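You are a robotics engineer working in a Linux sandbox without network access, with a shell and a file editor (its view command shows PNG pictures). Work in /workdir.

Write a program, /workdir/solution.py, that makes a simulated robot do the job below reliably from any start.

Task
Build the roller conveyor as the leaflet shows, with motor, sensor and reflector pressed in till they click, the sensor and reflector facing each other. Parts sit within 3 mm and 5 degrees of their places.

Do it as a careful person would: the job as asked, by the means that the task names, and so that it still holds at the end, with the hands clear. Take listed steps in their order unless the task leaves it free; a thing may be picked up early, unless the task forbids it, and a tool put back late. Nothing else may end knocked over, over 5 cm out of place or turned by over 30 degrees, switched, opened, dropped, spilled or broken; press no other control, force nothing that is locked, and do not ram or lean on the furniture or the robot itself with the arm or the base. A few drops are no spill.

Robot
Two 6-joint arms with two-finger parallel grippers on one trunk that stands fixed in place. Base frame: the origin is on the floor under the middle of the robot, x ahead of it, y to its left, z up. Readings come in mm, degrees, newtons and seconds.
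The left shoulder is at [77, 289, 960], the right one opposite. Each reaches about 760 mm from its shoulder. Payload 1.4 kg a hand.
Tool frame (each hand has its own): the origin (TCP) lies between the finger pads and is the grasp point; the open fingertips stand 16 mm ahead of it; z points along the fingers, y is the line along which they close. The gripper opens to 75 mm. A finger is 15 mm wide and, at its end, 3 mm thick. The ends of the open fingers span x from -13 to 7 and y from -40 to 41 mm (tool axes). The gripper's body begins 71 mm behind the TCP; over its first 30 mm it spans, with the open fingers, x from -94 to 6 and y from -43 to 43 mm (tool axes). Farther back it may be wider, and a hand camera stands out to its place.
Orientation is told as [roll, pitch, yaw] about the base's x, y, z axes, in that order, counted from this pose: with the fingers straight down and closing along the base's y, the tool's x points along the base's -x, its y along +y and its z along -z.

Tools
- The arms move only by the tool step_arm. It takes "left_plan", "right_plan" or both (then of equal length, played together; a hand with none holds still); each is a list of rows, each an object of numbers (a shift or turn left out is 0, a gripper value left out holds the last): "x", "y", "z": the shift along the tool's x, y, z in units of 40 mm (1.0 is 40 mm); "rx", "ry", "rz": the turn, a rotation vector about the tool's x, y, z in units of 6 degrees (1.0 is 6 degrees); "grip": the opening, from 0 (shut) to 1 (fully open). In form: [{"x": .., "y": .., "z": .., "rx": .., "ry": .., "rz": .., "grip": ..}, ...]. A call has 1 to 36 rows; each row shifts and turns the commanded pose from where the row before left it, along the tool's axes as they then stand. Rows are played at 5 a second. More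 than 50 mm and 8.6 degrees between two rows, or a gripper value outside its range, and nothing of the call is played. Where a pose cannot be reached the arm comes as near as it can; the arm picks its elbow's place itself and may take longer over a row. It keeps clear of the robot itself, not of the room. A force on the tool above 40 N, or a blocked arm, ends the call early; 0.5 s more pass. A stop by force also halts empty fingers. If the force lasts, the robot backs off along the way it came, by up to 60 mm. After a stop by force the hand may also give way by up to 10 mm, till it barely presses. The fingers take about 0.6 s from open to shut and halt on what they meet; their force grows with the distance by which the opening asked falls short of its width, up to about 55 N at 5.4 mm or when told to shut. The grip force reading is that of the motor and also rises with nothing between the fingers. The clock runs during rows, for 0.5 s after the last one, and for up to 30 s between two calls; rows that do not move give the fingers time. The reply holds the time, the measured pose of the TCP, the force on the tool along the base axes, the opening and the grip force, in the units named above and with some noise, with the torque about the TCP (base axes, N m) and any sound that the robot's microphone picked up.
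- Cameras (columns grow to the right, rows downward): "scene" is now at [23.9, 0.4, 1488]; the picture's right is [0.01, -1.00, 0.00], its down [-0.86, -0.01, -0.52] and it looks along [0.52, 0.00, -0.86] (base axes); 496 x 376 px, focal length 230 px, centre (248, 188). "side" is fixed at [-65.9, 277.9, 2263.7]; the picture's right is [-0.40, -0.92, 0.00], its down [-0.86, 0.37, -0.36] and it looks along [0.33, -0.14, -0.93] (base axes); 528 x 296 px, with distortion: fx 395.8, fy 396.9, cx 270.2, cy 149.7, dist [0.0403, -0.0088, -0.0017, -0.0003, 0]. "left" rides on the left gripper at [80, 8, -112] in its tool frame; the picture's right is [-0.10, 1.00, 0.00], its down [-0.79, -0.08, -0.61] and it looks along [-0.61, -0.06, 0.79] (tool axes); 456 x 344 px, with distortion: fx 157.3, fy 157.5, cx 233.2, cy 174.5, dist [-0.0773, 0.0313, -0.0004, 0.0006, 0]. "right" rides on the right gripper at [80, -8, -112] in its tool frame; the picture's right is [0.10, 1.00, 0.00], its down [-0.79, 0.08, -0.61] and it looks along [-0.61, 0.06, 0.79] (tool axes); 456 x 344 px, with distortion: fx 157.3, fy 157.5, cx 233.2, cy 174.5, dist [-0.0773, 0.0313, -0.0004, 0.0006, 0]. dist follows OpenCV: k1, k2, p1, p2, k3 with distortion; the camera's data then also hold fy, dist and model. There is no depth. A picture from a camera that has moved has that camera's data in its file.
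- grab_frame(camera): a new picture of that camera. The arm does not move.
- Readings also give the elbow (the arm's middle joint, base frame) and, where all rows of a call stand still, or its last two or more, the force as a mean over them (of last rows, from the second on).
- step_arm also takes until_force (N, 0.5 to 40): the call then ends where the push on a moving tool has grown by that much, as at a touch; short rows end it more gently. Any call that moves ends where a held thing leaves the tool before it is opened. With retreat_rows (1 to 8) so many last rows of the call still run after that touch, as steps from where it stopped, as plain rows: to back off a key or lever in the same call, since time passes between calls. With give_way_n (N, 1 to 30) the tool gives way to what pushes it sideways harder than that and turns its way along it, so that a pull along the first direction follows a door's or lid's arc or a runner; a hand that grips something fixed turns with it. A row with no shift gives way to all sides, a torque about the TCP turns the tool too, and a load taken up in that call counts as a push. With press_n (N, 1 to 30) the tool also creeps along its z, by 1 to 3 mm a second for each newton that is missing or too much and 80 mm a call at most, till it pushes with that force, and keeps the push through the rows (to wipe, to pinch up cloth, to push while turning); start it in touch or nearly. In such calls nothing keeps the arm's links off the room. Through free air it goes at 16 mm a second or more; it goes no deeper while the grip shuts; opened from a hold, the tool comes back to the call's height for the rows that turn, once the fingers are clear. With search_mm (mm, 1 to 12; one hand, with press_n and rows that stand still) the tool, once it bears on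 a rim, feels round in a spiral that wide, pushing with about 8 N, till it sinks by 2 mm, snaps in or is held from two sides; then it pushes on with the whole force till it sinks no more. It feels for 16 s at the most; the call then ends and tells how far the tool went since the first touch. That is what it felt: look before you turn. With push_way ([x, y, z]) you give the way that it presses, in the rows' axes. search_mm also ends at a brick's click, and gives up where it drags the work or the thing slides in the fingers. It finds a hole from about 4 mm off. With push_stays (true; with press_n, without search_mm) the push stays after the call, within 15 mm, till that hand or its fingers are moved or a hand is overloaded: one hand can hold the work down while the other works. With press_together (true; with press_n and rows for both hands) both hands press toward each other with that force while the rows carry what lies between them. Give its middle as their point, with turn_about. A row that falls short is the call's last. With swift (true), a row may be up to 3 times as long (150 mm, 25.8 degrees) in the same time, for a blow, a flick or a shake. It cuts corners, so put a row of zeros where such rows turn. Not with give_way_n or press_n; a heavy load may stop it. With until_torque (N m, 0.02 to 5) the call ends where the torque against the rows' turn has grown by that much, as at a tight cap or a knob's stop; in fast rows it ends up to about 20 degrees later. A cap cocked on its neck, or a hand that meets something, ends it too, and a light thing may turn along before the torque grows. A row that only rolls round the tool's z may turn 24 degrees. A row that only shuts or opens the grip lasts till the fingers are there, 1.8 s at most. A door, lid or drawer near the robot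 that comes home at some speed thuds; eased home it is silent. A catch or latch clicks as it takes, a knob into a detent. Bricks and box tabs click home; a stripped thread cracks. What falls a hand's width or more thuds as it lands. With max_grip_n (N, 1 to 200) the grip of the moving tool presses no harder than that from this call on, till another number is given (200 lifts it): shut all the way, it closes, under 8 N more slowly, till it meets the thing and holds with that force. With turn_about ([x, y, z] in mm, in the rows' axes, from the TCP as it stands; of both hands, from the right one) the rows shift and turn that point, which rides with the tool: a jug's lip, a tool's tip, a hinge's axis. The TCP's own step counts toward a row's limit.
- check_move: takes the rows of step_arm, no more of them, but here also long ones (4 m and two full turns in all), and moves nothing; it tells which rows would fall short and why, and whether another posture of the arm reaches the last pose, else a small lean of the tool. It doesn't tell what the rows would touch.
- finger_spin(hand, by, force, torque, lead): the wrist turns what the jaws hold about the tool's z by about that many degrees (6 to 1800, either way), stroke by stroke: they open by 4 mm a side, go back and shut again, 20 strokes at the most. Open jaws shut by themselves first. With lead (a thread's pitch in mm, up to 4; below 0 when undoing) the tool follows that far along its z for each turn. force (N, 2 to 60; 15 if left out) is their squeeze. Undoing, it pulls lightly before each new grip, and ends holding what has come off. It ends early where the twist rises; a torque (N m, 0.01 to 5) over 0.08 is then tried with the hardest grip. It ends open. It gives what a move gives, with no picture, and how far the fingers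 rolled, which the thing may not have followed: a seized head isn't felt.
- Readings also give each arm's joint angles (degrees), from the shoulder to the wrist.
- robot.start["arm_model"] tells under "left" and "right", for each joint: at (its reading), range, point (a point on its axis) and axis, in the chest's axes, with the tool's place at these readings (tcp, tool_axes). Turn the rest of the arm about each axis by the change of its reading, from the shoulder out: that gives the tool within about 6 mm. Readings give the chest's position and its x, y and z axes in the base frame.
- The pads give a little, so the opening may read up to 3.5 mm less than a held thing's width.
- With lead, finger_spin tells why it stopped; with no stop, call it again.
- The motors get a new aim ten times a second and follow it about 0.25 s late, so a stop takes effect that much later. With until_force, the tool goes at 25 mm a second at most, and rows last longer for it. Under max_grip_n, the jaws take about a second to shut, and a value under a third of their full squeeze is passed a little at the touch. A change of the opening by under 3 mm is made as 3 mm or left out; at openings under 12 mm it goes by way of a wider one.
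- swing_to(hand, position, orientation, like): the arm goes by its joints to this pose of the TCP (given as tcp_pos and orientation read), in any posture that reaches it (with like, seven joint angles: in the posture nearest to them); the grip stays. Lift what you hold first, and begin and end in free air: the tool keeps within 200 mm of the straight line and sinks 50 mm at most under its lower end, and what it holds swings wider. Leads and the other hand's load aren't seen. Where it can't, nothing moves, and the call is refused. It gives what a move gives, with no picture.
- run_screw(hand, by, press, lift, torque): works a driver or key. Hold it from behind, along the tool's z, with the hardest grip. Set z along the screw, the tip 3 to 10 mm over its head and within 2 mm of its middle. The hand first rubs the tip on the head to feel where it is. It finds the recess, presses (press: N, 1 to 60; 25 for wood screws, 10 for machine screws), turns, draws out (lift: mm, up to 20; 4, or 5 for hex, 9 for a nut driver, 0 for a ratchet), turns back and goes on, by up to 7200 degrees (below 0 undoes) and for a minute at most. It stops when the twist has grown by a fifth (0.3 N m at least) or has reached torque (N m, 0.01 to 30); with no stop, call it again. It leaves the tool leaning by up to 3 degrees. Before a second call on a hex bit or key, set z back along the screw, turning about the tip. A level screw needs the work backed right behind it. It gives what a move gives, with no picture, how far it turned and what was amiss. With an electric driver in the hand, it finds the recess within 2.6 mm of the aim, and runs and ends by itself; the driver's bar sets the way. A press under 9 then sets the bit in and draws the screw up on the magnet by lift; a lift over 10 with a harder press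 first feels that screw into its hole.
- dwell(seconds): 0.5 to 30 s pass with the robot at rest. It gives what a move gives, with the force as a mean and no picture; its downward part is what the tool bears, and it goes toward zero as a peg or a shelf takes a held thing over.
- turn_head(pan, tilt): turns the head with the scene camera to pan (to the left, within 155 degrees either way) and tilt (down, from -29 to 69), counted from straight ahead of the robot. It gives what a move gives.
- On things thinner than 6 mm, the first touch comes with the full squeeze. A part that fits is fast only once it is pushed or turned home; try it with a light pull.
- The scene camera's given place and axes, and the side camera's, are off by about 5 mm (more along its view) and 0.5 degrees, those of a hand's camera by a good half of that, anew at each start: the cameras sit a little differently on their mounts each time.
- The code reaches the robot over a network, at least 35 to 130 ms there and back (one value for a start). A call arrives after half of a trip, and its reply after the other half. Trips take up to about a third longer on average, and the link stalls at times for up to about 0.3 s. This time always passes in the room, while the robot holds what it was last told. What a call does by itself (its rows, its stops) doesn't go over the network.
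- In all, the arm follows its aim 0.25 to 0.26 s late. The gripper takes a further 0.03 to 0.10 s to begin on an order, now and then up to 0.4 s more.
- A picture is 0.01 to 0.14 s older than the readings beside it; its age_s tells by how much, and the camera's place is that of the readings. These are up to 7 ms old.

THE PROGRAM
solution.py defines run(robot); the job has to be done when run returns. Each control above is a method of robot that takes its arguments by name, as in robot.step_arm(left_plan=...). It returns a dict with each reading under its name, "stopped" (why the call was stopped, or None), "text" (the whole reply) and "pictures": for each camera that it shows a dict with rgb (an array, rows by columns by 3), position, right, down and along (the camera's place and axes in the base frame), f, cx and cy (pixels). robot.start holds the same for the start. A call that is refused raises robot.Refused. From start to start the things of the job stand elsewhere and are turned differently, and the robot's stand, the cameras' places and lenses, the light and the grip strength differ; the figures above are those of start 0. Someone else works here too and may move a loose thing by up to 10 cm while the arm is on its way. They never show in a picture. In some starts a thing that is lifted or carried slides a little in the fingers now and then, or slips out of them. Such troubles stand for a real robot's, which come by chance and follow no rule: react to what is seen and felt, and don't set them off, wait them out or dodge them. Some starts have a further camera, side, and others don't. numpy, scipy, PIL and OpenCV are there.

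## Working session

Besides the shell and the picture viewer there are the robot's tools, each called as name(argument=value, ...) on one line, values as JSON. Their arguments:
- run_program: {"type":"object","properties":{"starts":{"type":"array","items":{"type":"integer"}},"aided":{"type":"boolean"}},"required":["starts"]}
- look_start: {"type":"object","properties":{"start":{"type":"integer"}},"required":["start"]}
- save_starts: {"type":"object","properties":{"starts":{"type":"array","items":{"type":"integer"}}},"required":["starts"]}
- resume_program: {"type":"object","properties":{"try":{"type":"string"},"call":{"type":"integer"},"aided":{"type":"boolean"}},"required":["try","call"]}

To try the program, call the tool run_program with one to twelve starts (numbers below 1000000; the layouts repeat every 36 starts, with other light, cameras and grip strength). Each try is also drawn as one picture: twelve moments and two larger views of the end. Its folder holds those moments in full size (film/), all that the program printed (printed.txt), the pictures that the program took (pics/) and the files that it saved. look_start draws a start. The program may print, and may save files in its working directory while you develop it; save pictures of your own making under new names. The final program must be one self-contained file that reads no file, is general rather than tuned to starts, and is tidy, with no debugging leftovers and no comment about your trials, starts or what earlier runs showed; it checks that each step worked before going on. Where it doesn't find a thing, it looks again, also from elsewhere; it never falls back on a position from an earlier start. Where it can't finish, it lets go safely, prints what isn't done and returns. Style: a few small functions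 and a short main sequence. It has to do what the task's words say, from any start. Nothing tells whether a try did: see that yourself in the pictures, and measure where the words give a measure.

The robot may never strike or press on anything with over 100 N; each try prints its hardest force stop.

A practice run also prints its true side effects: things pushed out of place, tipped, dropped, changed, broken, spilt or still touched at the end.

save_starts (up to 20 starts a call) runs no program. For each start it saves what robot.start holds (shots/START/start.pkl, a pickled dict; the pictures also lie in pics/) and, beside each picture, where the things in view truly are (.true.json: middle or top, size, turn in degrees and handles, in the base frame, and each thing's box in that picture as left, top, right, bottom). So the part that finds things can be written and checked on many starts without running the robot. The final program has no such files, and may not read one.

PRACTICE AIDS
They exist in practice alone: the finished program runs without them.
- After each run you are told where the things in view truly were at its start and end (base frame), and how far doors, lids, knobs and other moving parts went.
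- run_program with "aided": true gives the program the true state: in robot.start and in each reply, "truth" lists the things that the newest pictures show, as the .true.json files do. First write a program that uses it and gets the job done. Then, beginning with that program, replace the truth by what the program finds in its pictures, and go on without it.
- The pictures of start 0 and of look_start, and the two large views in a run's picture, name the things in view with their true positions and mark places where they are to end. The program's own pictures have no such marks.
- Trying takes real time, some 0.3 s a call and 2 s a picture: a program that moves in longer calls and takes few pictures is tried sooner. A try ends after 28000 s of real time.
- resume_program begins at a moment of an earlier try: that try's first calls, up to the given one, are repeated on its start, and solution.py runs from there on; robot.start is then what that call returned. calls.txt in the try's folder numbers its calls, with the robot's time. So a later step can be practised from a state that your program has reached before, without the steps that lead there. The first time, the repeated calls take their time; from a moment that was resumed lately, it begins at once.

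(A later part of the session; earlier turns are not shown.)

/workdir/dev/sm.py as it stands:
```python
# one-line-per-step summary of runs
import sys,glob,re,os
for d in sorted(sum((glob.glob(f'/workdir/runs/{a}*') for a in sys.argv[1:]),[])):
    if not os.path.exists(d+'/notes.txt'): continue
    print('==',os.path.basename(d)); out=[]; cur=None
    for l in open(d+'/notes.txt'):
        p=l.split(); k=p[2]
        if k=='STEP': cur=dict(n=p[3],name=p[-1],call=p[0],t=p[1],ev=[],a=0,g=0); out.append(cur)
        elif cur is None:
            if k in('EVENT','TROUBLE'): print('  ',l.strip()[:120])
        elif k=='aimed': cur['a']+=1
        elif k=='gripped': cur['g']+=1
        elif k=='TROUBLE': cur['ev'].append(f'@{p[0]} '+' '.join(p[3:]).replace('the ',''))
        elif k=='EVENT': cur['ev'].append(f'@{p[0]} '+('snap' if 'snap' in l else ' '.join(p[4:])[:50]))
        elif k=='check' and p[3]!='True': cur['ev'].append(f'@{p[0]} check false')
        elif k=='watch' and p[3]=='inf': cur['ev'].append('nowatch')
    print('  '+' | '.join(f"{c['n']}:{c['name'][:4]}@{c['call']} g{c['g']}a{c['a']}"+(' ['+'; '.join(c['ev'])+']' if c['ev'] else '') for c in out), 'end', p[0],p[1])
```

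run_program(starts=[0,24,14,3,5,7], aided=true)

```text
start 0: the program ran to its end; ended at 280 s after 103 calls; force stops 0; side effects: none; picture: runs/022_start0/film.png
truly, at the start (base frame, mm): conveyor bed middle [445.0, -1.0, 752.0], turned -85.0 degrees; side frame middle [452.0, 310.0, 775.0], turned -82.0 degrees; guide rail middle [287.0, 340.0, 748.0], turned 55.0 degrees; side frame middle [644.0, 374.0, 775.0], turned 116.0 degrees; guide rail middle [385.0, 346.0, 748.0], turned -90.0 degrees; drive roller middle [475.0, -486.0, 751.0], turned 98.0 degrees; steel roller middle [258.0, -290.0, 751.0], turned -180.0 degrees; steel roller middle [286.0, -128.0, 751.0], turned 167.0 degrees; steel roller middle [373.0, -249.0, 759.0], turned -90.0 degrees; steel roller middle [571.0, -265.0, 751.0], turned 166.0 degrees; end stop middle [385.0, -441.0, 770.0], turned -96.0 degrees; gear motor middle [641.0, -377.0, 754.0], turned -37.0 degrees; light sensor middle [493.0, -261.0, 800.0], turned -83.0 degrees; reflector middle [500.0, -325.0, 800.0], turned -83.0 degrees; roller cradle middle [373.0, -292.0, 746.0], turned -90.0 degrees; post stand middle [496.0, -293.0, 749.0], turned -83.0 degrees
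truly, at the end (base frame, mm): conveyor bed middle [445.0, -1.0, 752.0], turned -85.0 degrees; side frame middle [452.0, 310.0, 775.0], turned -82.0 degrees; guide rail middle [287.0, 340.0, 748.0], turned 55.0 degrees; side frame middle [644.0, 374.0, 775.0], turned 116.0 degrees; guide rail middle [385.0, 346.0, 748.0], turned -90.0 degrees; drive roller middle [475.0, -486.0, 751.0], turned 98.0 degrees; steel roller middle [258.0, -290.0, 751.0], turned -180.0 degrees; steel roller middle [286.0, -128.0, 751.0], turned 167.0 degrees; steel roller middle [373.0, -249.0, 759.0], turned -90.0 degrees; steel roller middle [571.0, -265.0, 751.0], turned 166.0 degrees; end stop middle [385.0, -441.0, 770.0], turned -96.0 degrees; gear motor middle [266.0, 21.0, 755.0], turned 121.0 degrees; light sensor middle [493.0, -261.0, 800.0], turned -83.0 degrees; reflector middle [500.0, -325.0, 800.0], turned -83.0 degrees; roller cradle middle [373.0, -292.0, 746.0], turned -90.0 degrees; post stand middle [496.0, -293.0, 749.0], turned -83.0 degrees
not finished: 0 too many troubles

start 24: the program ran to its end; ended at 1285 s after 875 calls; force stops 0; side effects: none; picture: runs/022_start24/film.png
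truly, at the start (base frame, mm): conveyor bed middle [517.0, 199.0, 752.0], turned -86.0 degrees; side frame middle [445.0, 500.0, 775.0], turned -100.0 degrees; guide rail middle [340.0, 426.0, 748.0], turned 76.0 degrees; side frame middle [624.0, 504.0, 775.0], turned 20.0 degrees; guide rail middle [327.0, 223.0, 748.0], turned -74.0 degrees; drive roller middle [328.0, 46.0, 751.0], turned 177.0 degrees; steel roller middle [391.0, -260.0, 759.0], turned -80.0 degrees; steel roller middle [710.0, -179.0, 751.0], turned -77.0 degrees; steel roller middle [466.0, -135.0, 751.0], turned 176.0 degrees; steel roller middle [284.0, 56.0, 751.0], turned -3.0 degrees; end stop middle [625.0, -266.0, 770.0], turned -74.0 degrees; gear motor middle [591.0, 16.0, 757.0], turned -84.0 degrees; light sensor middle [539.0, -123.0, 800.0], turned -93.0 degrees; reflector middle [535.0, -188.0, 800.0], turned -93.0 degrees; roller cradle middle [376.0, -172.0, 746.0], turned -80.0 degrees; post stand middle [537.0, -156.0, 749.0], turned -93.0 degrees
truly, at the end (base frame, mm): conveyor bed middle [517.0, 199.0, 752.0], turned -86.0 degrees; side frame middle [574.0, 204.0, 786.0], turned 95.0 degrees; guide rail middle [340.0, 426.0, 748.0], turned 76.0 degrees; side frame middle [459.0, 195.0, 786.0], turned -86.0 degrees; guide rail middle [327.0, 223.0, 748.0], turned -74.0 degrees; drive roller middle [510.0, 279.0, 796.0], turned -85.0 degrees; steel roller middle [523.0, 120.0, 796.0], turned -85.0 degrees; steel roller middle [519.0, 160.0, 796.0], turned -86.0 degrees; steel roller middle [516.0, 199.0, 796.0], turned -85.0 degrees; steel roller middle [513.0, 238.0, 796.0], turned 95.0 degrees; end stop middle [625.0, -266.0, 770.0], turned -74.0 degrees; gear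 motor middle [519.0, 279.0, 768.0], turned -86.0 degrees; light sensor middle [539.0, -123.0, 800.0], turned -93.0 degrees; reflector middle [535.0, -188.0, 800.0], turned -93.0 degrees; post stand middle [537.0, -156.0, 749.0], turned -93.0 degrees; conveyor leaflet middle [791.0, 135.0, 873.0], turned -82.0 degrees
not finished: 7 too many troubles

start 14: the program ran to its end; ended at 803 s after 537 calls; force stops 0; side effects: conv side1 is still touched; picture: runs/022_start14/film.png
truly, at the start (base frame, mm): conveyor bed middle [515.0, 98.0, 752.0], turned -92.0 degrees; side frame middle [455.0, 451.0, 775.0], turned -108.0 degrees; guide rail middle [359.0, 254.0, 748.0], turned -91.0 degrees; side frame middle [725.0, 411.0, 775.0], turned -17.0 degrees; guide rail middle [296.0, 242.0, 748.0], turned 84.0 degrees; drive roller middle [292.0, -74.0, 751.0], turned 158.0 degrees; steel roller middle [396.0, -413.0, 751.0], turned -56.0 degrees; steel roller middle [327.0, 57.0, 751.0], turned -13.0 degrees; steel roller middle [420.0, -146.0, 759.0], turned -79.0 degrees; steel roller middle [312.0, -194.0, 751.0], turned 24.0 degrees; end stop middle [608.0, -381.0, 770.0], turned -77.0 degrees; gear motor middle [726.0, -323.0, 754.0], turned -48.0 degrees; light sensor middle [546.0, -202.0, 800.0], turned -90.0 degrees; reflector middle [546.0, -267.0, 800.0], turned -90.0 degrees; roller cradle middle [428.0, -188.0, 746.0], turned -79.0 degrees; post stand middle [546.0, -234.0, 749.0], turned -90.0 degrees
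truly, at the end (base frame, mm): conveyor bed middle [515.0, 98.0, 752.0], turned -92.0 degrees; side frame middle [572.0, 96.0, 786.0], turned 88.0 degrees; guide rail middle [359.0, 254.0, 748.0], turned -91.0 degrees; side frame middle [485.0, 27.0, 821.0], turned -96.0 degrees; guide rail middle [296.0, 242.0, 748.0], turned 84.0 degrees; drive roller middle [292.0, -74.0, 751.0], turned 158.0 degrees; steel roller middle [396.0, -413.0, 751.0], turned -56.0 degrees; steel roller middle [327.0, 57.0, 751.0], turned -13.0 degrees; steel roller middle [420.0, -146.0, 759.0], turned -79.0 degrees; steel roller middle [312.0, -194.0, 751.0], turned 24.0 degrees; end stop middle [608.0, -381.0, 770.0], turned -77.0 degrees; gear motor middle [525.0, 178.0, 768.0], turned -91.0 degrees; light sensor middle [546.0, -202.0, 800.0], turned -90.0 degrees; reflector middle [546.0, -267.0, 800.0], turned -90.0 degrees; conveyor leaflet middle [768.0, -28.0, 873.0], turned -99.0 degrees; roller cradle middle [428.0, -188.0, 746.0], turned -79.0 degrees
not finished: 2 the left arm was held up

start 3: the program ran to its end; ended at 2447 s after 1911 calls; force stops 0; side effects: conv roller4 is still touched; picture: runs/022_start3/film.png
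truly, at the start (base frame, mm): conveyor bed middle [438.0, 58.0, 752.0], turned -89.0 degrees; side frame middle [426.0, 386.0, 775.0], turned -93.0 degrees; guide rail middle [464.0, 234.0, 748.0], turned 3.0 degrees; side frame middle [695.0, 440.0, 775.0], turned 142.0 degrees; guide rail middle [294.0, 328.0, 748.0], turned -66.0 degrees; drive roller middle [378.0, -270.0, 759.0], turned -88.0 degrees; steel roller middle [335.0, -402.0, 751.0], turned -70.0 degrees; steel roller middle [266.0, 169.0, 751.0], turned -140.0 degrees; steel roller middle [276.0, -167.0, 751.0], turned 162.0 degrees; steel roller middle [530.0, -447.0, 751.0], turned -131.0 degrees; end stop middle [623.0, -333.0, 770.0], turned -68.0 degrees; gear motor middle [282.0, -24.0, 754.0], turned -11.0 degrees; light sensor middle [526.0, -222.0, 800.0], turned -95.0 degrees; reflector middle [519.0, -287.0, 800.0], turned -95.0 degrees; roller cradle middle [377.0, -224.0, 746.0], turned -88.0 degrees; post stand middle [522.0, -255.0, 749.0], turned -95.0 degrees
truly, at the end (base frame, mm): conveyor bed middle [438.0, 58.0, 752.0], turned -89.0 degrees; side frame middle [496.0, 59.0, 786.0], turned 91.0 degrees; guide rail middle [464.0, 234.0, 748.0], turned 3.0 degrees; side frame middle [380.0, 57.0, 786.0], turned -89.0 degrees; guide rail middle [294.0, 328.0, 748.0], turned -66.0 degrees; drive roller middle [437.0, 138.0, 796.0], turned -89.0 degrees; steel roller middle [440.0, 18.0, 796.0], turned 91.0 degrees; steel roller middle [437.0, 98.0, 796.0], turned -89.0 degrees; steel roller middle [438.0, 58.0, 796.0], turned 91.0 degrees; steel roller middle [439.0, 20.0, 824.0], turned -87.0 degrees; end stop middle [623.0, -333.0, 770.0], turned -68.0 degrees; gear motor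 middle [444.0, 138.0, 768.0], turned -88.0 degrees; light sensor middle [526.0, -222.0, 800.0], turned -95.0 degrees; reflector middle [519.0, -287.0, 800.0], turned -95.0 degrees; roller cradle middle [377.0, -224.0, 746.0], turned -88.0 degrees; conveyor leaflet middle [718.0, -43.0, 873.0], turned -79.0 degrees
not finished: 6 too many troubles

start 5: the program ran to its end; ended at 1445 s after 1086 calls; force stops 0; side effects: conv motor is still touched; picture: runs/022_start5/film.png
truly, at the start (base frame, mm): conveyor bed middle [372.0, 32.0, 752.0], turned 168.0 degrees; side frame middle [441.0, 319.0, 775.0], turned -88.0 degrees; guide rail middle [355.0, 397.0, 748.0], turned 78.0 degrees; side frame middle [590.0, 417.0, 775.0], turned 67.0 degrees; guide rail middle [275.0, 311.0, 748.0], turned 76.0 degrees; drive roller middle [527.0, -507.0, 751.0], turned -10.0 degrees; steel roller middle [316.0, -452.0, 751.0], turned 119.0 degrees; steel roller middle [497.0, -176.0, 751.0], turned -54.0 degrees; steel roller middle [355.0, -237.0, 759.0], turned -89.0 degrees; steel roller middle [250.0, -277.0, 751.0], turned 168.0 degrees; end stop middle [571.0, -407.0, 770.0], turned -81.0 degrees; gear motor middle [648.0, -335.0, 754.0], turned -173.0 degrees; light sensor middle [510.0, -271.0, 800.0], turned -101.0 degrees; reflector middle [496.0, -335.0, 800.0], turned -101.0 degrees; roller cradle middle [355.0, -280.0, 746.0], turned -89.0 degrees; post stand middle [503.0, -303.0, 749.0], turned -101.0 degrees
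truly, at the end (base frame, mm): conveyor bed middle [372.0, 32.0, 752.0], turned 168.0 degrees; side frame middle [441.0, 319.0, 775.0], turned -88.0 degrees; guide rail middle [355.0, 397.0, 748.0], turned 78.0 degrees; side frame middle [590.0, 417.0, 775.0], turned 67.0 degrees; guide rail middle [275.0, 311.0, 748.0], turned 76.0 degrees; drive roller middle [527.0, -507.0, 751.0], turned -10.0 degrees; steel roller middle [316.0, -452.0, 751.0], turned 119.0 degrees; steel roller middle [497.0, -176.0, 751.0], turned -54.0 degrees; steel roller middle [355.0, -237.0, 759.0], turned -89.0 degrees; steel roller middle [250.0, -277.0, 751.0], turned 168.0 degrees; end stop middle [571.0, -407.0, 770.0], turned -81.0 degrees; gear motor middle [435.0, 10.0, 784.0], turned 167.0 degrees; light sensor middle [510.0, -271.0, 800.0], turned -101.0 degrees; reflector middle [496.0, -335.0, 800.0], turned -101.0 degrees; conveyor leaflet middle [699.0, -32.0, 873.0], turned -80.0 degrees; roller cradle middle [355.0, -280.0, 746.0], turned -89.0 degrees
not finished: 0 too many troubles

start 7: the program ran to its end; ended at 3042 s after 1787 calls; force stops 0; side effects: none; picture: runs/022_start7/film.png
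truly, at the start (base frame, mm): conveyor bed middle [468.0, 194.0, 752.0], turned -2.0 degrees; side frame middle [499.0, 461.0, 775.0], turned -89.0 degrees; guide rail middle [412.0, 429.0, 748.0], turned 88.0 degrees; side frame middle [694.0, 501.0, 775.0], turned -176.0 degrees; guide rail middle [306.0, 535.0, 748.0], turned 100.0 degrees; drive roller middle [329.0, -168.0, 751.0], turned -4.0 degrees; steel roller middle [279.0, -96.0, 751.0], turned -7.0 degrees; steel roller middle [639.0, -360.0, 751.0], turned 25.0 degrees; steel roller middle [530.0, -338.0, 751.0], turned -139.0 degrees; steel roller middle [668.0, -237.0, 751.0], turned -161.0 degrees; end stop middle [544.0, -228.0, 770.0], turned -104.0 degrees; gear motor middle [351.0, 20.0, 754.0], turned 142.0 degrees; light sensor middle [575.0, -79.0, 800.0], turned -112.0 degrees; reflector middle [550.0, -139.0, 800.0], turned -112.0 degrees; roller cradle middle [415.0, -145.0, 746.0], turned -90.0 degrees
truly, at the end (base frame, mm): conveyor bed middle [468.0, 194.0, 752.0], turned -2.0 degrees; side frame middle [471.0, 252.0, 786.0], turned 178.0 degrees; guide rail middle [467.0, 148.0, 817.0], turned -2.0 degrees; side frame middle [466.0, 136.0, 786.0], turned -3.0 degrees; guide rail middle [470.0, 241.0, 817.0], turned -2.0 degrees; drive roller middle [388.0, 198.0, 796.0], turned -3.0 degrees; steel roller middle [429.0, 197.0, 796.0], turned -2.0 degrees; steel roller middle [509.0, 193.0, 796.0], turned 177.0 degrees; steel roller middle [469.0, 192.0, 796.0], turned -2.0 degrees; steel roller middle [548.0, 193.0, 796.0], turned -2.0 degrees; end stop middle [540.0, -258.0, 747.0], turned 87.0 degrees; gear motor middle [389.0, 205.0, 768.0], turned -3.0 degrees; light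 sensor middle [575.0, -79.0, 800.0], turned -112.0 degrees; reflector middle [505.0, -188.0, 754.0], turned -54.0 degrees; roller cradle middle [415.0, -145.0, 746.0], turned -90.0 degrees; post stand middle [562.0, -109.0, 749.0], turned -112.0 degrees
not finished: 10 too many troubles
```

```bash
cd /workdir; python dev/sm.py 022
```

```text
== 022_start0
  0:moto@46 g2a0 [@80 [stopped in row 11 (left hand): the held thing lef; @80 left arm was held up; @87 no way to grasp motor; @91 no way to grasp motor; @95 no way to grasp motor; @99 no way to grasp motor; @103 no way to grasp motor] end 103 280s
== 022_start14
  0:moto@41 g3a1 [@120 snap] | 1:fram@125 g1a17 [@290 side frame does not go in] | 2:fram@381 g1a12 [@529 side frame does not go in; @532 [stopped in row 19 (right hand): the arm was block; @532 right arm was held up; @536 [right hand out of reach, approached as far as the; @536 right arm was held up; @537 [left hand out of reach, approached as far as the ] end 537 803s
== 022_start24
  0:moto@43 g1a1 [@80 snap] | 1:fram@85 g1a14 [@254 side frame does not go in] | 2:fram@290 g1a3 | 3:roll@363 g1a2 | 4:roll@404 g1a2 | 5:roll@445 g1a19 | 6:roll@656 g1a12 | 7:roll@810 g2a2 [@853 check false; @857 no way to grasp steel roller; @859 no way to grasp steel roller; @863 no way to grasp steel roller; @867 no way to grasp steel roller; @871 no way to grasp steel roller; @875 no way to grasp steel roller] end 875 1285s
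== 022_start3
  0:moto@47 g2a4 [@147 snap] | 1:fram@152 g1a4 | 2:fram@232 g1a5 | 3:roll@319 g1a46 [@492 drive roller does not go in; @653 drive roller does not go in; @811 drive roller does not go in] | 4:roll@839 g1a2 | 5:roll@886 g1a2 | 6:roll@922 g2a94 [@967 check false; @1165 steel roller does not go in; @1308 steel roller does not go in; @1456 steel roller does not go in; @1601 steel roller does not go in; @1756 steel roller does not go in; @1911 steel roller does not go in] end 1911 2446s
== 022_start5
  0:moto@50 g2a72 [@235 [stopped in row 6 (right hand): the arm was blocke; @253 motor does not go in; @417 motor does not go in; @601 motor does not go in; @776 motor does not go in; @932 motor does not go in; @1086 motor does not go in] end 1086 1445s
== 022_start7
  0:moto@49 g2a2 [@121 snap] | 1:fram@126 g1a1 | 2:fram@161 g2a25 [@332 side frame does not go in; @489 side frame does not go in] | 3:roll@518 g1a3 | 4:roll@569 g1a2 | 5:roll@609 g1a37 [@766 steel roller does not go in; @898 steel roller does not go in] | 6:roll@1042 g1a29 [@1202 steel roller does not go in; @1370 steel roller does not go in] | 7:roll@1405 g2a2 | 8:rail@1472 g1a1 | 9:rail@1505 g1a2 | 10:stop@1550 g0a0 [@1553 something has been moved; @1601 not found: end stop, reflector; @1647 not found: end stop, reflector; @1696 not found: end stop; @1742 not found: end stop; @1787 not found: end stop] end 1787 3042s
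```

```bash
cd /workdir/runs; awk '$1>=97 && $1<=150' 022_start24/notes.txt | grep -v " \(side\|view\|load\) " | cut -c1-150; awk '$1>=100 && $1<=125' 022_start24/trace.txt | cut -c1-150
```

```text
99 212s watch 3.36 326.69 96.08
102 219s bed [-3.2 -6.0 34.5 -1.8 -0.1 0.6] true [-4.4 51.4 67.6] err [1.1 1.1 1.5]
105 222s bed [-3.2 -7.2 29.3 -0.8 4.0 -0.5] true [-2.5 50.3 54.6] err [1.8 0.5 9.3]
107 226s nudge [3.4 -1.1 -2.2] [0.1 0.2 -0.5] [0.00 1.74 -0.78 -0.00 -0.12 -0.40]
108 227s nudge [-6.2 1.5 0.8] [0.2 0.2 -0.1] [0.00 -0.46 0.00 1.25 0.00 -0.11]
109 229s nudge [-6.7 0.8 0.4] [0.2 0.2 -0.3] [0.00 -0.28 0.00 1.33 -0.18 -0.20]
110 230s nudge [-2.2 2.0 0.5] [0.4 -0.0 -0.3] [0.00 -0.31 0.00 0.55 0.36 -0.25]
111 231s nudge [-1.2 0.8 0.5] [0.3 -0.1 -0.1] [-1.13 -0.28 -0.00 0.00 2.74 1.06]
112 232s nudge [-0.4 2.8 0.2] [-0.1 0.0 0.2] [0.00 0.00 0.00 0.00 0.72 0.42]
113 234s nudge [-0.3 1.6 0.4] [-0.1 -0.0 -0.3] [-0.41 -0.19 0.00 0.00 1.33 0.28]
114 235s nudge [0.6 2.5 0.0] [-0.3 0.1 -0.2] [0.29 0.00 0.00 0.00 0.00 -0.32]
114 235s aimed [-0.1 -0.4 0.6 -1.0 0.2 -0.3] [0.4 -0.1 1.0]
115 237s dipped 12.60 [1.5 1.9 16.3 0.9 0.8 0.3]
116 238s dipped 12.60 [1.9 1.7 16.2 0.8 0.8 0.2]
120 241s bed [-3.7 0.5 18.4 0.5 3.4 0.4] true [-2.0 57.3 45.6] err [0.4 0.5 7.8]
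121 243s nudge [2.2 -4.5 0.1] [-0.9 -0.1 -0.6] [1.17 0.00 -0.44 0.00 -3.69 -1.45]
122 245s nudge [-0.5 -7.1 -0.0] [-0.5 -0.1 -0.6] [0.46 0.00 0.00 0.00 -2.86 -0.86]
123 246s nudge [0.4 -2.1 0.0] [0.1 -0.3 -0.3] [0.00 -0.00 0.00 0.00 -0.53 -0.48]
124 247s nudge [1.3 -0.1 0.1] [0.2 -0.3 0.3] [0.00 0.00 0.00 -0.28 0.00 0.20]
125 248s nudge [1.3 -0.2 0.1] [0.2 -0.3 0.2] [0.00 0.00 -0.00 -0.27 0.00 0.12]
125 248s aimed [1.1 -0.3 2.5 0.6 -1.0 0.1] [0.4 -0.1 1.0]
126 249s dipped 12.60 [-0.0 -0.5 11.3 -0.9 -0.6 -0.3]
127 251s dipped 12.60 [0.2 -0.6 11.2 -1.0 -0.6 -0.3]
131 254s bed [-1.5 -5.2 18.8 -1.6 -0.3 -0.3] true [-2.4 52.3 51.6] err [0.7 1.0 1.8]
132 255s nudge [7.4 -1.8 -0.0] [0.1 -0.6 0.4] [0.00 0.00 0.00 -1.53 0.00 0.36]
133 256s nudge [-0.0 -0.8 0.1] [0.1 -0.3 0.3] [0.00 -0.00 0.00 0.00 -0.18 0.12]
133 256s aimed [0.6 -0.4 0.9 0.5 -1.1 0.3] [0.4 -0.1 1.0]
134 258s dipped 12.60 [-0.9 -0.5 11.8 -1.1 -0.4 -0.3]
135 260s dipped 12.60 [-0.6 -0.1 11.3 -1.0 -0.4 -0.4]
139 262s bed [-0.9 -1.9 21.9 -1.3 -0.3 -0.3] true [-2.1 55.3 54.6] err [1.1 1.1 1.9]
140 264s nudge [7.0 -2.1 -0.6] [0.1 -0.5 0.4] [0.00 0.37 -0.00 -1.45 -0.15 0.33]
141 266s nudge [-1.5 -0.1 -0.0] [0.1 -0.2 0.4] [-0.90 0.00 0.00 0.00 1.97 1.27]
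141 266s aimed [-0.9 0.2 -1.1 -0.9 -0.6 0.0] [0.4 -0.1 1.0]
142 267s dipped 12.60 [0.8 1.7 12.0 -0.8 0.9 -0.0]
143 269s dipped 12.60 [0.4 1.5 11.8 -0.9 0.9 0.0]
147 271s bed [-0.7 1.2 26.1 -1.0 0.4 0.2] true [-1.9 58.3 58.6] err [1.4 1.0 2.1]
148 273s nudge [4.6 -1.1 -1.5] [-0.1 -0.5 -0.3] [0.00 0.85 0.00 -0.84 0.00 -0.22]
149 274s nudge [-2.5 -0.0 -0.5] [-0.1 -0.3 -0.2] [0.00 0.00 0.66 0.00 -0.15 -0.14]
150 276s nudge [0.4 -0.0 1.0] [-0.1 -0.6 -0.1] [0.00 -0.63 0.00 0.00 0.00 -0.25]
100 r 34 q 46.34 29.88 5.95 -92.11 -2.60 -0.47 lag 0.25 1.33 0.46 -0.83 -0.45 -0.25 bias 0.03 0.26 -0.12 -0.49 0.11 -0.10 F [1.2, 0.2, 1.1] w 75.1
103 l 7 q -13.10 60.29 -42.72 -22.07 -8.25 -69.17 lag 0.28 1.42 -0.32 -1.97 -0.62 -0.72 bias -0.08 -0.68 -0.52 0.21 0.30 -0.09 F [2.2, -1.5, 4.2] w 5.
106 l 7 q -11.56 57.82 -38.45 -27.28 -11.95 -69.60 lag 0.43 0.00 -0.66 -1.86 -0.89 -0.92 bias 0.19 -0.40 -0.72 -1.10 -0.30 -0.09 F [2.0, -1.0, -0.4] w
107 l 5 q -11.31 59.86 -38.94 -28.73 -12.66 -70.11 lag -0.08 1.29 -1.97 0.30 -0.28 -0.57 bias 0.17 0.28 -0.98 -1.16 -0.30 -0.22 F [-9.8, 1.8, -0.9] w 
108 l 5 q -11.20 59.90 -39.38 -28.46 -12.72 -70.09 lag 0.05 -1.65 -0.65 1.03 -0.00 -0.77 bias 0.17 0.16 -1.09 -0.57 -0.06 -0.16 F [6.6, -2.5, -2.5] w 
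109 l 5 q -11.19 59.75 -39.04 -27.94 -13.28 -70.06 lag 0.16 -1.24 -1.44 1.59 -0.24 -0.90 bias 0.17 0.16 -1.09 0.16 -0.06 -0.16 F [5.0, -1.2, -2.7] w 5
110 l 3 q -11.18 59.82 -39.16 -27.56 -13.08 -70.24 lag 0.16 -1.56 -0.97 1.52 0.84 -0.76 bias 0.17 0.12 -1.09 0.72 0.10 -0.20 F [2.5, -0.2, -3.2] w 5.9
111 l 5 q -12.02 59.65 -39.12 -27.60 -11.72 -69.74 lag -0.43 -1.25 -1.13 0.84 2.12 0.83 bias 0.17 0.12 -1.09 0.79 0.16 -0.22 F [3.2, 0.9, -1.7] w 5.9
112 l 3 q -11.87 59.61 -38.88 -27.77 -11.72 -69.50 lag -0.15 0.13 -1.33 0.96 2.61 0.81 bias -0.01 0.09 -1.09 0.79 1.30 0.13 F [1.7, 0.0, -1.0] w 5.9
113 l 5 q -12.35 59.45 -38.94 -27.66 -10.91 -69.14 lag -0.24 -1.22 -1.03 0.68 2.89 0.60 bias -0.01 0.09 -1.09 0.79 1.79 0.20 F [-0.3, 0.8, -2.4] w 5.9
114 l 2 q -12.00 59.55 -39.03 -27.64 -10.93 -69.29 lag 0.26 -0.01 -1.00 0.77 2.10 -0.51 bias 0.02 0.09 -1.09 0.79 2.08 0.16 F [5.7, -1.7, 0.3] w 5.9
115 l 5 q -12.16 59.67 -38.88 -27.81 -10.86 -69.17 lag 0.15 2.50 -1.24 0.96 2.00 -0.04 bias -0.01 0.09 -1.09 0.79 2.08 0.09 F [-2.8, 0.8, 1.9] w 5.9
116 l 5 q -12.19 59.81 -39.13 -27.59 -10.90 -69.25 lag 0.03 2.28 -0.84 0.57 2.13 0.18 bias -0.01 0.09 -1.09 0.79 2.08 0.09 F [-3.2, 1.4, 2.7] w 5.9
117 l 2 q -12.13 59.69 -39.15 -27.57 -10.96 -69.28 lag -0.07 0.20 -1.07 0.77 2.15 0.13 bias -0.01 0.09 -1.09 0.79 2.08 0.09 F [-0.3, 0.5, -0.5] w 5.9
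118 l 5 q -12.09 59.47 -39.40 -26.56 -10.30 -69.26 lag -0.04 -1.21 -2.42 1.52 1.42 0.07 bias -0.01 0.09 -1.09 0.79 2.08 0.09 F [-2.9, 1.3, -4.7] w 5.9
121 l 7 q -11.04 59.56 -39.77 -26.44 -11.99 -70.19 lag 0.40 -0.12 -1.95 0.60 -0.52 -0.80 bias -0.01 0.09 -1.44 0.84 2.08 0.09 F [-5.1, 0.4, -3.1] w 5.
122 l 5 q -10.61 59.59 -39.75 -26.41 -14.27 -70.65 lag 0.37 0.06 -1.38 0.80 -0.88 -1.01 bias 0.04 0.09 -1.36 0.84 0.29 -0.10 F [3.4, -1.2, -1.6] w 5.9
123 l 3 q -10.66 59.40 -39.31 -26.58 -14.73 -71.09 lag 0.10 0.28 -1.81 1.01 -0.71 -0.86 bias 0.05 0.09 -1.36 0.84 -0.07 -0.31 F [-3.8, 0.3, -2.5] w 5.
124 l 2 q -10.69 59.43 -39.37 -26.55 -14.62 -70.96 lag 0.08 0.06 -1.30 -0.09 -0.20 0.24 bias 0.05 0.09 -1.36 0.84 -0.09 -0.33 F [-3.7, 1.3, -2.3] w 5.
125 l 2 q -10.67 59.61 -39.25 -26.86 -14.62 -70.98 lag 0.03 -0.10 -1.49 0.19 -0.09 0.34 bias 0.05 0.09 -1.36 0.77 -0.09 -0.30 F [4.9, -1.9, -1.3] w 5.
```

```bash
cd /workdir/runs; f(){ awk -v a=$2 -v b=$3 '$1>=a && $1<=b' 022_start$1/notes.txt | grep -v " \(side\|view\|load\|nudge\|close\|twins\|refresh\) " | cut -d' ' -f1,3- | cut -c1-130; echo; }; f 24 465 560; f 3 340 420; f 5 110 200
```

```text
466 bed [0.6 -8.5 30.3 0.5 1.6 -0.2] true [1.9 -1.1 74.7] err [0.7 0.6 1.8]
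472 aimed [0.6 0.2 0.3 0.8 0.8 0.2] [0.3 -0.1 1.0]
473 dipped 24.60 [0.6 -8.1 21.6 0.7 0.6 0.0]
474 dipped 24.60 [0.6 -8.0 21.7 0.7 0.6 0.0]
478 bed [1.7 -10.5 27.7 0.5 3.5 -0.0] true [-1.2 -2.9 71.7] err [1.1 1.3 3.1]
481 aimed [0.2 0.3 -0.9 0.3 -0.2 0.1] [0.3 -0.1 1.0]
482 dipped 24.60 [1.4 -6.9 20.0 0.0 -0.5 -0.3]
484 bed [2.0 -6.9 23.1 0.3 0.8 -0.1] true [0.7 -4.1 64.7] err [1.0 2.2 4.6]
489 aimed [-0.6 0.5 -0.7 -0.6 1.0 0.2] [0.3 -0.1 1.0]
490 dipped 15 [-1.5 -2.6 12.5 -0.5 1.2 0.2]
494 bed [-4.3 -2.9 9.7 -0.8 0.2 -0.4] true [0.1 1.0 52.7] err [0.5 3.2 2.6]
494 seated 9.90 10.30
498 bed [-0.5 -8.7 25.1 -1.2 -0.5 -0.6] true [-0.1 -1.0 67.7] err [0.4 1.6 4.1]
500 aimed [-0.2 -0.1 0.9 -1.5 -0.8 -0.0] [0.3 -0.1 1.0]
501 dipped 24.60 [-0.3 -9.0 20.7 -1.7 -0.8 -0.2]
503 bed [0.5 -9.3 24.0 -1.5 0.3 -0.3] true [-2.1 -0.9 65.7] err [1.6 0.4 5.3]
505 aimed [-0.6 0.4 -1.4 -0.4 -0.6 0.2] [0.3 -0.1 1.0]
506 dipped 15 [-0.9 -4.8 13.3 -0.5 -0.5 -0.4]
507 dipped 15 [-0.9 -4.2 12.4 -0.5 -0.5 -0.4]
511 bed [0.8 -8.5 28.5 -0.6 -0.9 -0.6] true [0.9 -1.1 69.7] err [0.9 0.3 5.2]
514 aimed [0.8 -0.1 0.7 -0.1 -1.6 -0.4] [0.3 -0.1 1.0]
515 dipped 24.60 [1.2 -7.0 21.4 -0.4 -1.6 -0.2]
517 bed [1.1 -6.8 22.1 -0.3 -3.0 -0.4] true [0.9 -2.1 64.7] err [0.5 1.1 3.6]
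521 aimed [-1.0 0.6 -1.7 -0.3 0.4 -0.1] [0.3 -0.1 1.0]
522 dipped 15 [-1.3 -2.4 12.8 -0.2 0.4 0.1]
526 bed [-1.4 -0.9 4.1 -0.6 -0.6 -0.3] true [0.1 1.0 46.7] err [0.7 0.5 2.7]
526 seated 3.56 4.81
530 bed [-2.3 -8.8 25.4 -0.7 0.7 -0.6] true [0.1 1.0 69.7] err [0.6 1.4 2.4]
538 aimed [0.1 1.8 0.4 -0.8 0.4 0.3] [0.3 -0.1 1.0]
539 dipped 24.60 [-1.0 -6.9 21.3 -0.9 0.4 -0.1]
541 bed [-1.3 -9.2 22.6 -0.8 -0.3 0.3] true [-1.0 0.1 66.7] err [0.3 1.4 2.8]
544 aimed [-0.1 0.4 -1.4 -0.1 -1.0 -0.2] [0.3 -0.1 1.0]
545 dipped 15 [-1.0 -4.5 12.5 -0.3 -1.2 -0.3]
546 dipped 15 [-1.0 -4.7 12.2 -0.3 -1.2 -0.2]
550 bed [-1.4 -8.6 29.5 -0.1 -1.1 -0.2] true [2.1 0.9 73.7] err [0.1 0.7 2.2]
558 aimed [-0.6 -0.5 -0.3 -1.5 -2.0 -0.0] [0.3 -0.1 1.0]
559 dipped 24.60 [0.7 -9.3 20.3 -1.8 -2.1 -0.7]

342 aimed [-0.2 0.3 1.4 -0.3 -0.6 -0.0] [0.2 0.2 1.0]
343 dipped 24.60 [0.5 4.5 17.8 -0.1 0.7 -0.5]
345 bed [-1.4 5.9 17.7 0.2 0.6 -0.5] true [-79.0 -1.6 61.7] err [-0.3 -0.1 2.2]
346 aimed [-0.2 -0.0 0.3 -0.1 -0.3 0.0] [0.2 0.2 1.0]
347 dipped 15 [0.1 4.5 12.6 0.0 0.4 -0.2]
348 dipped 15 [-0.1 4.7 12.4 0.0 0.4 -0.1]
352 bed [0.4 9.7 23.0 -0.1 0.9 -0.2] true [-81.0 1.4 67.7] err [-0.2 -1.1 2.4]
360 aimed [-0.4 -0.4 1.2 0.6 -0.9 -0.5] [0.2 0.2 1.0]
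361 dipped 24.60 [1.0 10.9 25.3 -0.3 0.8 0.3]
362 dipped 24.60 [0.6 11.1 25.0 -0.3 0.8 0.4]
366 bed [1.8 12.7 32.1 -0.1 0.9 0.6] true [-81.0 2.4 77.7] err [0.2 -0.7 2.0]
374 aimed [-0.4 0.1 -2.1 1.0 -1.1 0.5] [0.2 0.2 1.0]
375 dipped 24.60 [1.0 9.1 26.6 -0.9 0.7 -0.8]
376 dipped 24.60 [0.5 9.0 25.7 -1.1 0.7 -0.8]
380 bed [0.3 6.5 27.1 -1.1 0.6 -1.1] true [-77.0 0.3 70.7] err [0.3 -0.1 2.2]
383 aimed [0.7 0.4 1.0 0.4 -1.1 0.2] [0.2 0.2 1.0]
384 dipped 24.60 [1.4 11.3 26.6 0.0 0.5 -0.4]
385 dipped 24.60 [0.9 11.1 25.7 -0.1 0.6 -0.4]
389 bed [1.9 13.2 29.4 0.2 0.8 -0.1] true [-82.0 2.4 75.7] err [-0.2 -0.6 1.6]
391 aimed [-0.1 -0.5 -1.5 0.5 -1.4 -0.1] [0.2 0.2 1.0]
392 dipped 24.60 [0.7 11.3 28.5 -0.2 1.1 -0.2]
393 dipped 24.60 [0.8 11.1 28.4 -0.2 1.1 -0.3]
397 bed [1.8 14.8 34.1 0.4 0.5 -0.0] true [-82.0 2.4 79.7] err [-0.0 -0.6 2.6]
405 aimed [-0.1 -0.4 -2.9 0.6 -1.0 0.4] [0.2 0.2 1.0]
406 dipped 24.60 [1.3 7.7 23.4 -0.8 0.9 -0.8]
407 dipped 24.60 [0.7 7.4 22.5 -0.8 1.0 -0.8]
411 bed [-0.2 9.6 29.5 -1.1 1.1 -0.9] true [-79.0 0.4 74.7] err [0.4 -0.7 1.5]
419 aimed [0.9 1.3 -0.7 0.9 -1.9 -0.0] [0.2 0.2 1.0]
420 dipped 24.60 [-1.8 7.1 20.6 -1.3 2.1 -0.9]

110 slid [-3.4 3.5 1.1 -2.7 -3.3 1.0]
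111 upright [-3.5 1.2 -0.0 -0.5 -0.6 0.1]
113 bed [-4.3 -0.4 -1.5 -0.5 -0.4 0.2] true [-80.3 7.5 17.8] err [0.5 -3.4 -2.1]
113 sunk -1.78 -1.11
115 corner [0.5 -3.9 -0.4 4.0] 1
117 bed [-3.4 -0.7 8.8 -0.7 -0.4 0.5] true [-80.3 7.5 27.8] err [0.7 -2.5 -1.8]
119 aimed [0.9 0.3 1.9 -0.7 1.2 0.3] [0.3 0.3 1.0]
120 dipped 4.60 [0.1 -1.5 5.6 -1.1 -0.8 -0.2]
121 dipped 4.60 [-0.1 -1.9 5.5 -1.1 -0.9 -0.2]
122 slid [-10.5 8.2 5.0 0.8 1.4 0.0]
124 corner [0.5 -3.9 -0.4 4.0] 2
126 bed [-10.4 5.8 13.8 0.4 2.7 0.2] true [-85.9 0.1 30.8] err [0.2 -1.3 -0.3]
134 aimed [-1.5 -1.9 -3.8 -0.3 0.1 -0.0] [0.3 0.3 1.0]
135 dipped 4.60 [-3.9 2.7 8.9 2.4 -1.4 0.0]
136 dipped 4.60 [-3.3 2.3 6.6 2.3 -1.5 0.0]
137 slid [-15.8 -10.0 3.2 0.4 0.5 0.8]
139 corner [0.5 -3.5 -0.4 4.0] 2
141 bed [-17.4 -8.8 13.0 1.0 -1.2 0.5] true [-72.1 -7.1 30.8] err [1.1 -2.2 -0.5]
146 aimed [0.3 0.3 -0.3 0.2 0.3 -0.7] [0.3 0.3 1.0]
147 dipped 4.60 [-0.8 1.6 9.1 2.7 -1.8 0.8]
148 dipped 4.60 [0.6 0.6 7.3 2.5 -2.1 0.7]
149 slid [-9.5 -12.5 3.5 0.7 -0.4 1.6]
151 corner [0.4 -3.9 -0.3 4.0] 1
153 bed [-10.4 -11.9 11.2 0.2 -0.9 1.8] true [-69.4 -0.4 29.8] err [1.1 -1.7 -1.4]
160 aimed [0.4 0.5 1.4 0.1 0.5 0.3] [0.3 0.3 1.0]
161 dipped 4.60 [-1.0 -0.2 6.4 -1.4 -1.8 -0.3]
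162 dipped 4.60 [-1.6 -0.4 2.7 -1.5 -1.9 -0.2]
163 slid [-16.3 13.7 1.5 1.0 1.2 -0.2]
165 corner [0.4 -3.9 -0.4 4.0] 1
167 bed [-23.0 16.8 18.3 1.5 2.1 0.0] true [-96.5 -12.3 37.8] err [0.2 -1.5 -2.7]
172 aimed [0.1 0.0 -0.3 0.2 0.3 -0.2] [0.3 0.3 1.0]
173 dipped 4.60 [-0.2 -0.5 8.6 -1.7 -1.9 -0.1]
174 dipped 4.60 [3.0 -3.7 3.6 -2.2 -2.5 -0.0]
175 slid [-8.5 8.4 3.0 0.1 0.1 -0.1]
177 corner [0.5 -3.9 -0.4 4.0] 2
179 bed [-10.6 6.2 15.4 0.3 0.9 0.1] true [-86.9 -0.1 33.8] err [0.7 -1.8 -1.5]
181 aimed [0.2 -0.1 -0.4 0.2 -0.1 -0.0] [0.3 0.3 1.0]
182 dipped 4.60 [-0.3 1.7 8.5 2.3 -1.9 -0.1]
183 dipped 4.60 [-0.1 1.4 7.4 2.2 -2.0 -0.1]
184 slid [-9.3 -12.9 4.2 0.0 -0.8 0.5]
186 corner [0.4 -3.9 -0.4 4.0] 2
188 bed [-13.4 -11.7 16.8 0.4 -1.2 0.5] true [-70.0 -2.6 35.8] err [1.7 -2.6 -1.8]
189 aimed [0.9 0.6 1.2 0.3 -0.3 -0.0] [0.3 0.3 1.0]
190 dipped 4.60 [-0.9 0.3 7.6 2.2 -1.8 0.1]
191 dipped 4.60 [1.2 -1.4 4.7 1.9 -2.2 0.2]
192 slid [-6.1 -11.7 1.6 0.3 -0.9 0.7]
194 corner [0.4 -3.9 -0.3 4.0] 1
196 bed [-6.8 -11.4 12.4 0.2 -0.7 0.9] true [-69.5 4.7 31.8] err [0.8 -3.2 -2.1]
199 aimed [-0.3 -0.1 -1.0 0.1 0.5 0.2] [0.3 0.3 1.0]
200 dipped 4.60 [0.1 -0.8 5.4 -1.6 -2.1 -0.2]
```

```bash
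cd /workdir/runs; f(){ awk -v a=$2 -v b=$3 '$1>=a && $1<=b' 022_start$1/notes.txt | grep  " \(bed\|dipped\|seated\|check\) " | cut -d' ' -f1,3- | cut -c1-130; echo; }; f 14 140 230; f 7 175 260; f 3 165 320
```

```text
144 bed [-10.0 -2.5 31.4 0.0 2.7 0.4] true [-8.9 53.7 60.6] err [0.4 1.3 5.6]
147 bed [-6.1 -1.1 16.9 -0.4 1.8 0.4] true [-6.0 55.8 47.6] err [0.9 0.8 4.1]
153 dipped 12.60 [2.0 6.0 15.6 1.2 -0.2 -0.0]
154 dipped 12.60 [2.2 7.6 15.0 1.6 -0.3 -0.1]
158 bed [4.6 11.7 20.1 0.7 -1.3 -1.4] true [1.7 66.1 54.6] err [2.4 2.7 0.5]
168 dipped 12.60 [0.9 2.9 18.5 1.1 0.7 -0.1]
169 dipped 12.60 [0.5 2.8 16.8 0.9 0.8 -0.1]
173 bed [-2.3 10.9 28.5 2.8 2.0 1.2] true [-2.3 65.0 58.6] err [1.0 1.8 5.3]
176 bed [-1.3 0.8 25.8 1.2 1.1 0.1] true [-1.0 57.0 58.6] err [0.3 0.6 2.3]
181 dipped 12.60 [2.6 -0.7 13.3 0.3 0.8 -0.4]
182 dipped 12.60 [3.9 -0.3 13.0 0.3 0.4 -0.4]
186 bed [1.9 -2.3 17.3 -0.4 0.2 -0.5] true [1.1 55.1 50.6] err [1.1 0.4 1.5]
195 dipped 12.60 [1.5 1.9 16.2 -0.3 0.2 0.0]
196 dipped 12.60 [2.2 1.5 15.8 -0.2 0.3 -0.1]
200 bed [3.4 5.4 19.1 -0.6 -0.5 -0.8] true [0.9 60.1 53.6] err [2.3 3.2 0.3]
207 dipped 12.60 [-0.8 2.0 17.9 -1.5 0.9 -0.1]
208 dipped 12.60 [-1.5 1.2 17.1 -1.6 0.9 -0.0]
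212 bed [-3.3 0.8 17.9 -0.6 1.7 1.0] true [-4.0 56.9 49.6] err [1.5 1.7 3.1]
215 dipped 12.60 [1.0 -0.5 16.0 -0.6 0.8 0.1]
216 dipped 12.60 [0.5 -3.4 14.5 -0.9 0.8 0.0]
220 bed [0.0 -1.9 33.1 0.1 0.9 0.0] true [-1.9 55.0 65.6] err [2.5 0.6 2.4]
223 bed [-1.4 2.8 34.6 1.0 -0.0 0.1] true [-3.1 58.9 68.6] err [1.7 0.8 1.1]
229 dipped 12.60 [-0.4 1.5 11.9 0.5 -0.4 -0.0]
230 dipped 12.60 [-0.5 2.0 12.1 0.5 -0.5 -0.0]

206 bed [-4.5 -4.3 33.4 -0.0 0.4 0.8] true [3.8 -52.9 65.6] err [0.6 -0.3 2.7]
209 bed [-2.1 -1.6 16.8 -0.3 0.1 0.3] true [2.0 -56.0 48.6] err [0.2 -0.1 3.0]
215 dipped 12.60 [0.3 -0.8 7.3 -0.4 -0.6 0.1]
219 bed [0.4 -0.4 2.6 -0.2 -0.0 -0.0] true [-1.0 -57.1 34.6] err [0.6 -0.1 2.9]
219 seated 2.47 2.69
223 bed [0.1 -0.3 12.5 -0.1 0.2 -0.1] true [-1.0 -57.1 43.6] err [0.8 -0.2 3.8]
225 dipped 12.60 [0.1 -0.5 11.8 -0.3 0.1 -0.0]
226 dipped 12.60 [0.1 -0.8 11.7 -0.3 0.1 -0.0]
230 bed [3.3 -1.5 20.7 -0.5 -0.7 0.1] true [-3.0 -56.1 50.6] err [0.2 -0.2 4.9]
238 dipped 12.60 [1.0 -0.7 10.0 -0.5 -0.7 0.0]
242 bed [-0.4 -0.3 2.6 -0.3 -0.0 -0.1] true [-0.0 -57.0 34.6] err [0.4 -0.4 2.9]
242 seated 2.49 2.65
246 bed [0.6 -0.6 17.7 -0.2 -0.1 -0.1] true [-1.0 -57.1 49.6] err [0.4 -0.0 2.9]
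248 dipped 12.60 [0.2 0.5 10.7 -0.2 -0.4 -0.2]
249 dipped 12.60 [0.5 0.2 9.8 -0.3 -0.4 -0.2]
253 bed [-0.2 -0.2 2.5 -0.2 0.0 -0.0] true [-0.0 -57.0 34.6] err [0.2 -0.4 2.8]
253 seated 2.42 2.55
257 bed [1.0 -0.6 19.8 -0.2 -0.1 -0.0] true [-2.0 -57.1 51.6] err [1.1 0.1 3.1]
259 dipped 12.60 [-3.4 0.3 15.7 -0.0 0.5 0.0]
260 dipped 12.60 [-3.3 0.2 15.7 -0.0 0.5 0.0]

171 bed [0.7 -0.7 35.0 0.1 -1.4 0.5] true [1.0 58.0 66.6] err [-1.2 -1.3 3.3]
174 bed [-0.5 -0.3 17.6 -0.5 -0.2 0.4] true [0.0 58.0 49.6] err [-0.7 -0.5 2.8]
183 dipped 12.60 [1.2 2.1 13.3 1.1 0.8 0.3]
184 dipped 12.60 [0.8 2.4 13.3 1.1 0.8 0.3]
188 bed [5.4 7.7 25.2 2.3 -0.2 0.2] true [6.1 64.9 58.6] err [-0.9 -1.1 1.9]
197 dipped 12.60 [1.5 1.3 11.7 0.0 0.3 0.1]
198 dipped 12.60 [2.5 1.7 12.0 0.1 0.2 -0.0]
202 bed [1.4 1.6 25.5 0.3 0.8 0.1] true [3.0 60.0 59.6] err [-1.2 -1.1 0.9]
211 dipped 12.60 [1.5 0.9 12.6 -0.3 1.0 -0.0]
212 dipped 12.60 [1.7 1.4 12.6 -0.3 1.0 0.0]
216 bed [3.2 2.7 27.7 0.3 -0.0 0.1] true [4.1 60.9 61.6] err [-0.9 -0.9 1.0]
219 bed [0.5 -1.1 16.3 -0.2 0.5 0.0] true [1.0 57.0 49.6] err [-0.2 -0.4 1.5]
222 dipped 12.60 [0.7 -0.0 11.8 -0.1 0.7 -0.1]
223 dipped 12.60 [0.2 -1.1 6.3 -0.4 1.0 -0.2]
227 bed [-0.6 -0.7 0.3 0.2 0.2 -0.0] true [-0.0 57.0 34.6] err [-0.4 -0.3 0.6]
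227 seated -0.25 0.88
232 check True 0.69 392.06 [-0.5 -0.3 -0.5 0.8 -0.5 0.1] true [-0.0 57.0 34.6] err [-0.8 -0.3 -0.1]
253 bed [-14.2 -4.4 35.8 -1.5 4.0 0.1] true [13.1 -53.2 61.6] err [-1.3 -0.8 8.7]
256 bed [-6.0 -2.7 20.7 -0.7 1.4 -0.0] true [6.1 -54.1 50.6] err [-0.9 -1.2 4.9]
265 dipped 12.60 [0.4 0.3 12.8 -0.9 -0.2 -0.0]
266 dipped 12.60 [0.1 0.6 12.8 -0.9 -0.2 -0.0]
270 bed [3.5 1.9 17.4 -0.4 -0.5 0.3] true [-2.0 -59.0 49.6] err [-1.1 -0.7 2.6]
276 dipped 12.60 [0.8 -0.2 11.7 -0.6 -0.1 0.2]
277 dipped 12.60 [1.3 -0.3 10.9 -0.6 -0.2 0.2]
281 bed [1.3 0.4 20.1 -0.4 -0.6 0.2] true [-0.0 -58.0 53.6] err [-1.0 -0.1 1.4]
284 dipped 12.60 [-0.6 -2.0 12.9 -0.5 -0.2 0.1]
285 dipped 12.60 [-0.3 -2.0 12.5 -0.5 -0.3 0.1]
289 bed [0.1 -0.6 21.5 -0.2 -0.6 0.2] true [2.0 -56.0 55.6] err [-1.7 -1.0 0.7]
296 dipped 12.60 [-0.1 0.0 13.9 0.1 -0.5 -0.1]
297 dipped 12.60 [0.2 0.1 13.4 0.1 -0.5 0.0]
301 bed [-1.2 -0.6 24.0 -0.2 -0.3 0.0] true [3.0 -56.1 58.6] err [-1.6 -0.9 0.2]
309 dipped 12.60 [-0.7 0.3 12.3 0.1 -1.0 0.1]
310 dipped 12.60 [0.8 0.7 9.6 0.3 -1.3 -0.0]
314 bed [1.1 0.4 0.9 0.1 -0.5 -0.1] true [-0.0 -58.0 34.6] err [-0.9 0.1 1.2]
314 seated -0.11 1.88
319 check True 0.66 386.71 [0.4 0.9 0.7 0.9 0.2 -0.1] true [-0.0 -58.0 34.6] err [-0.5 0.1 1.1]
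```

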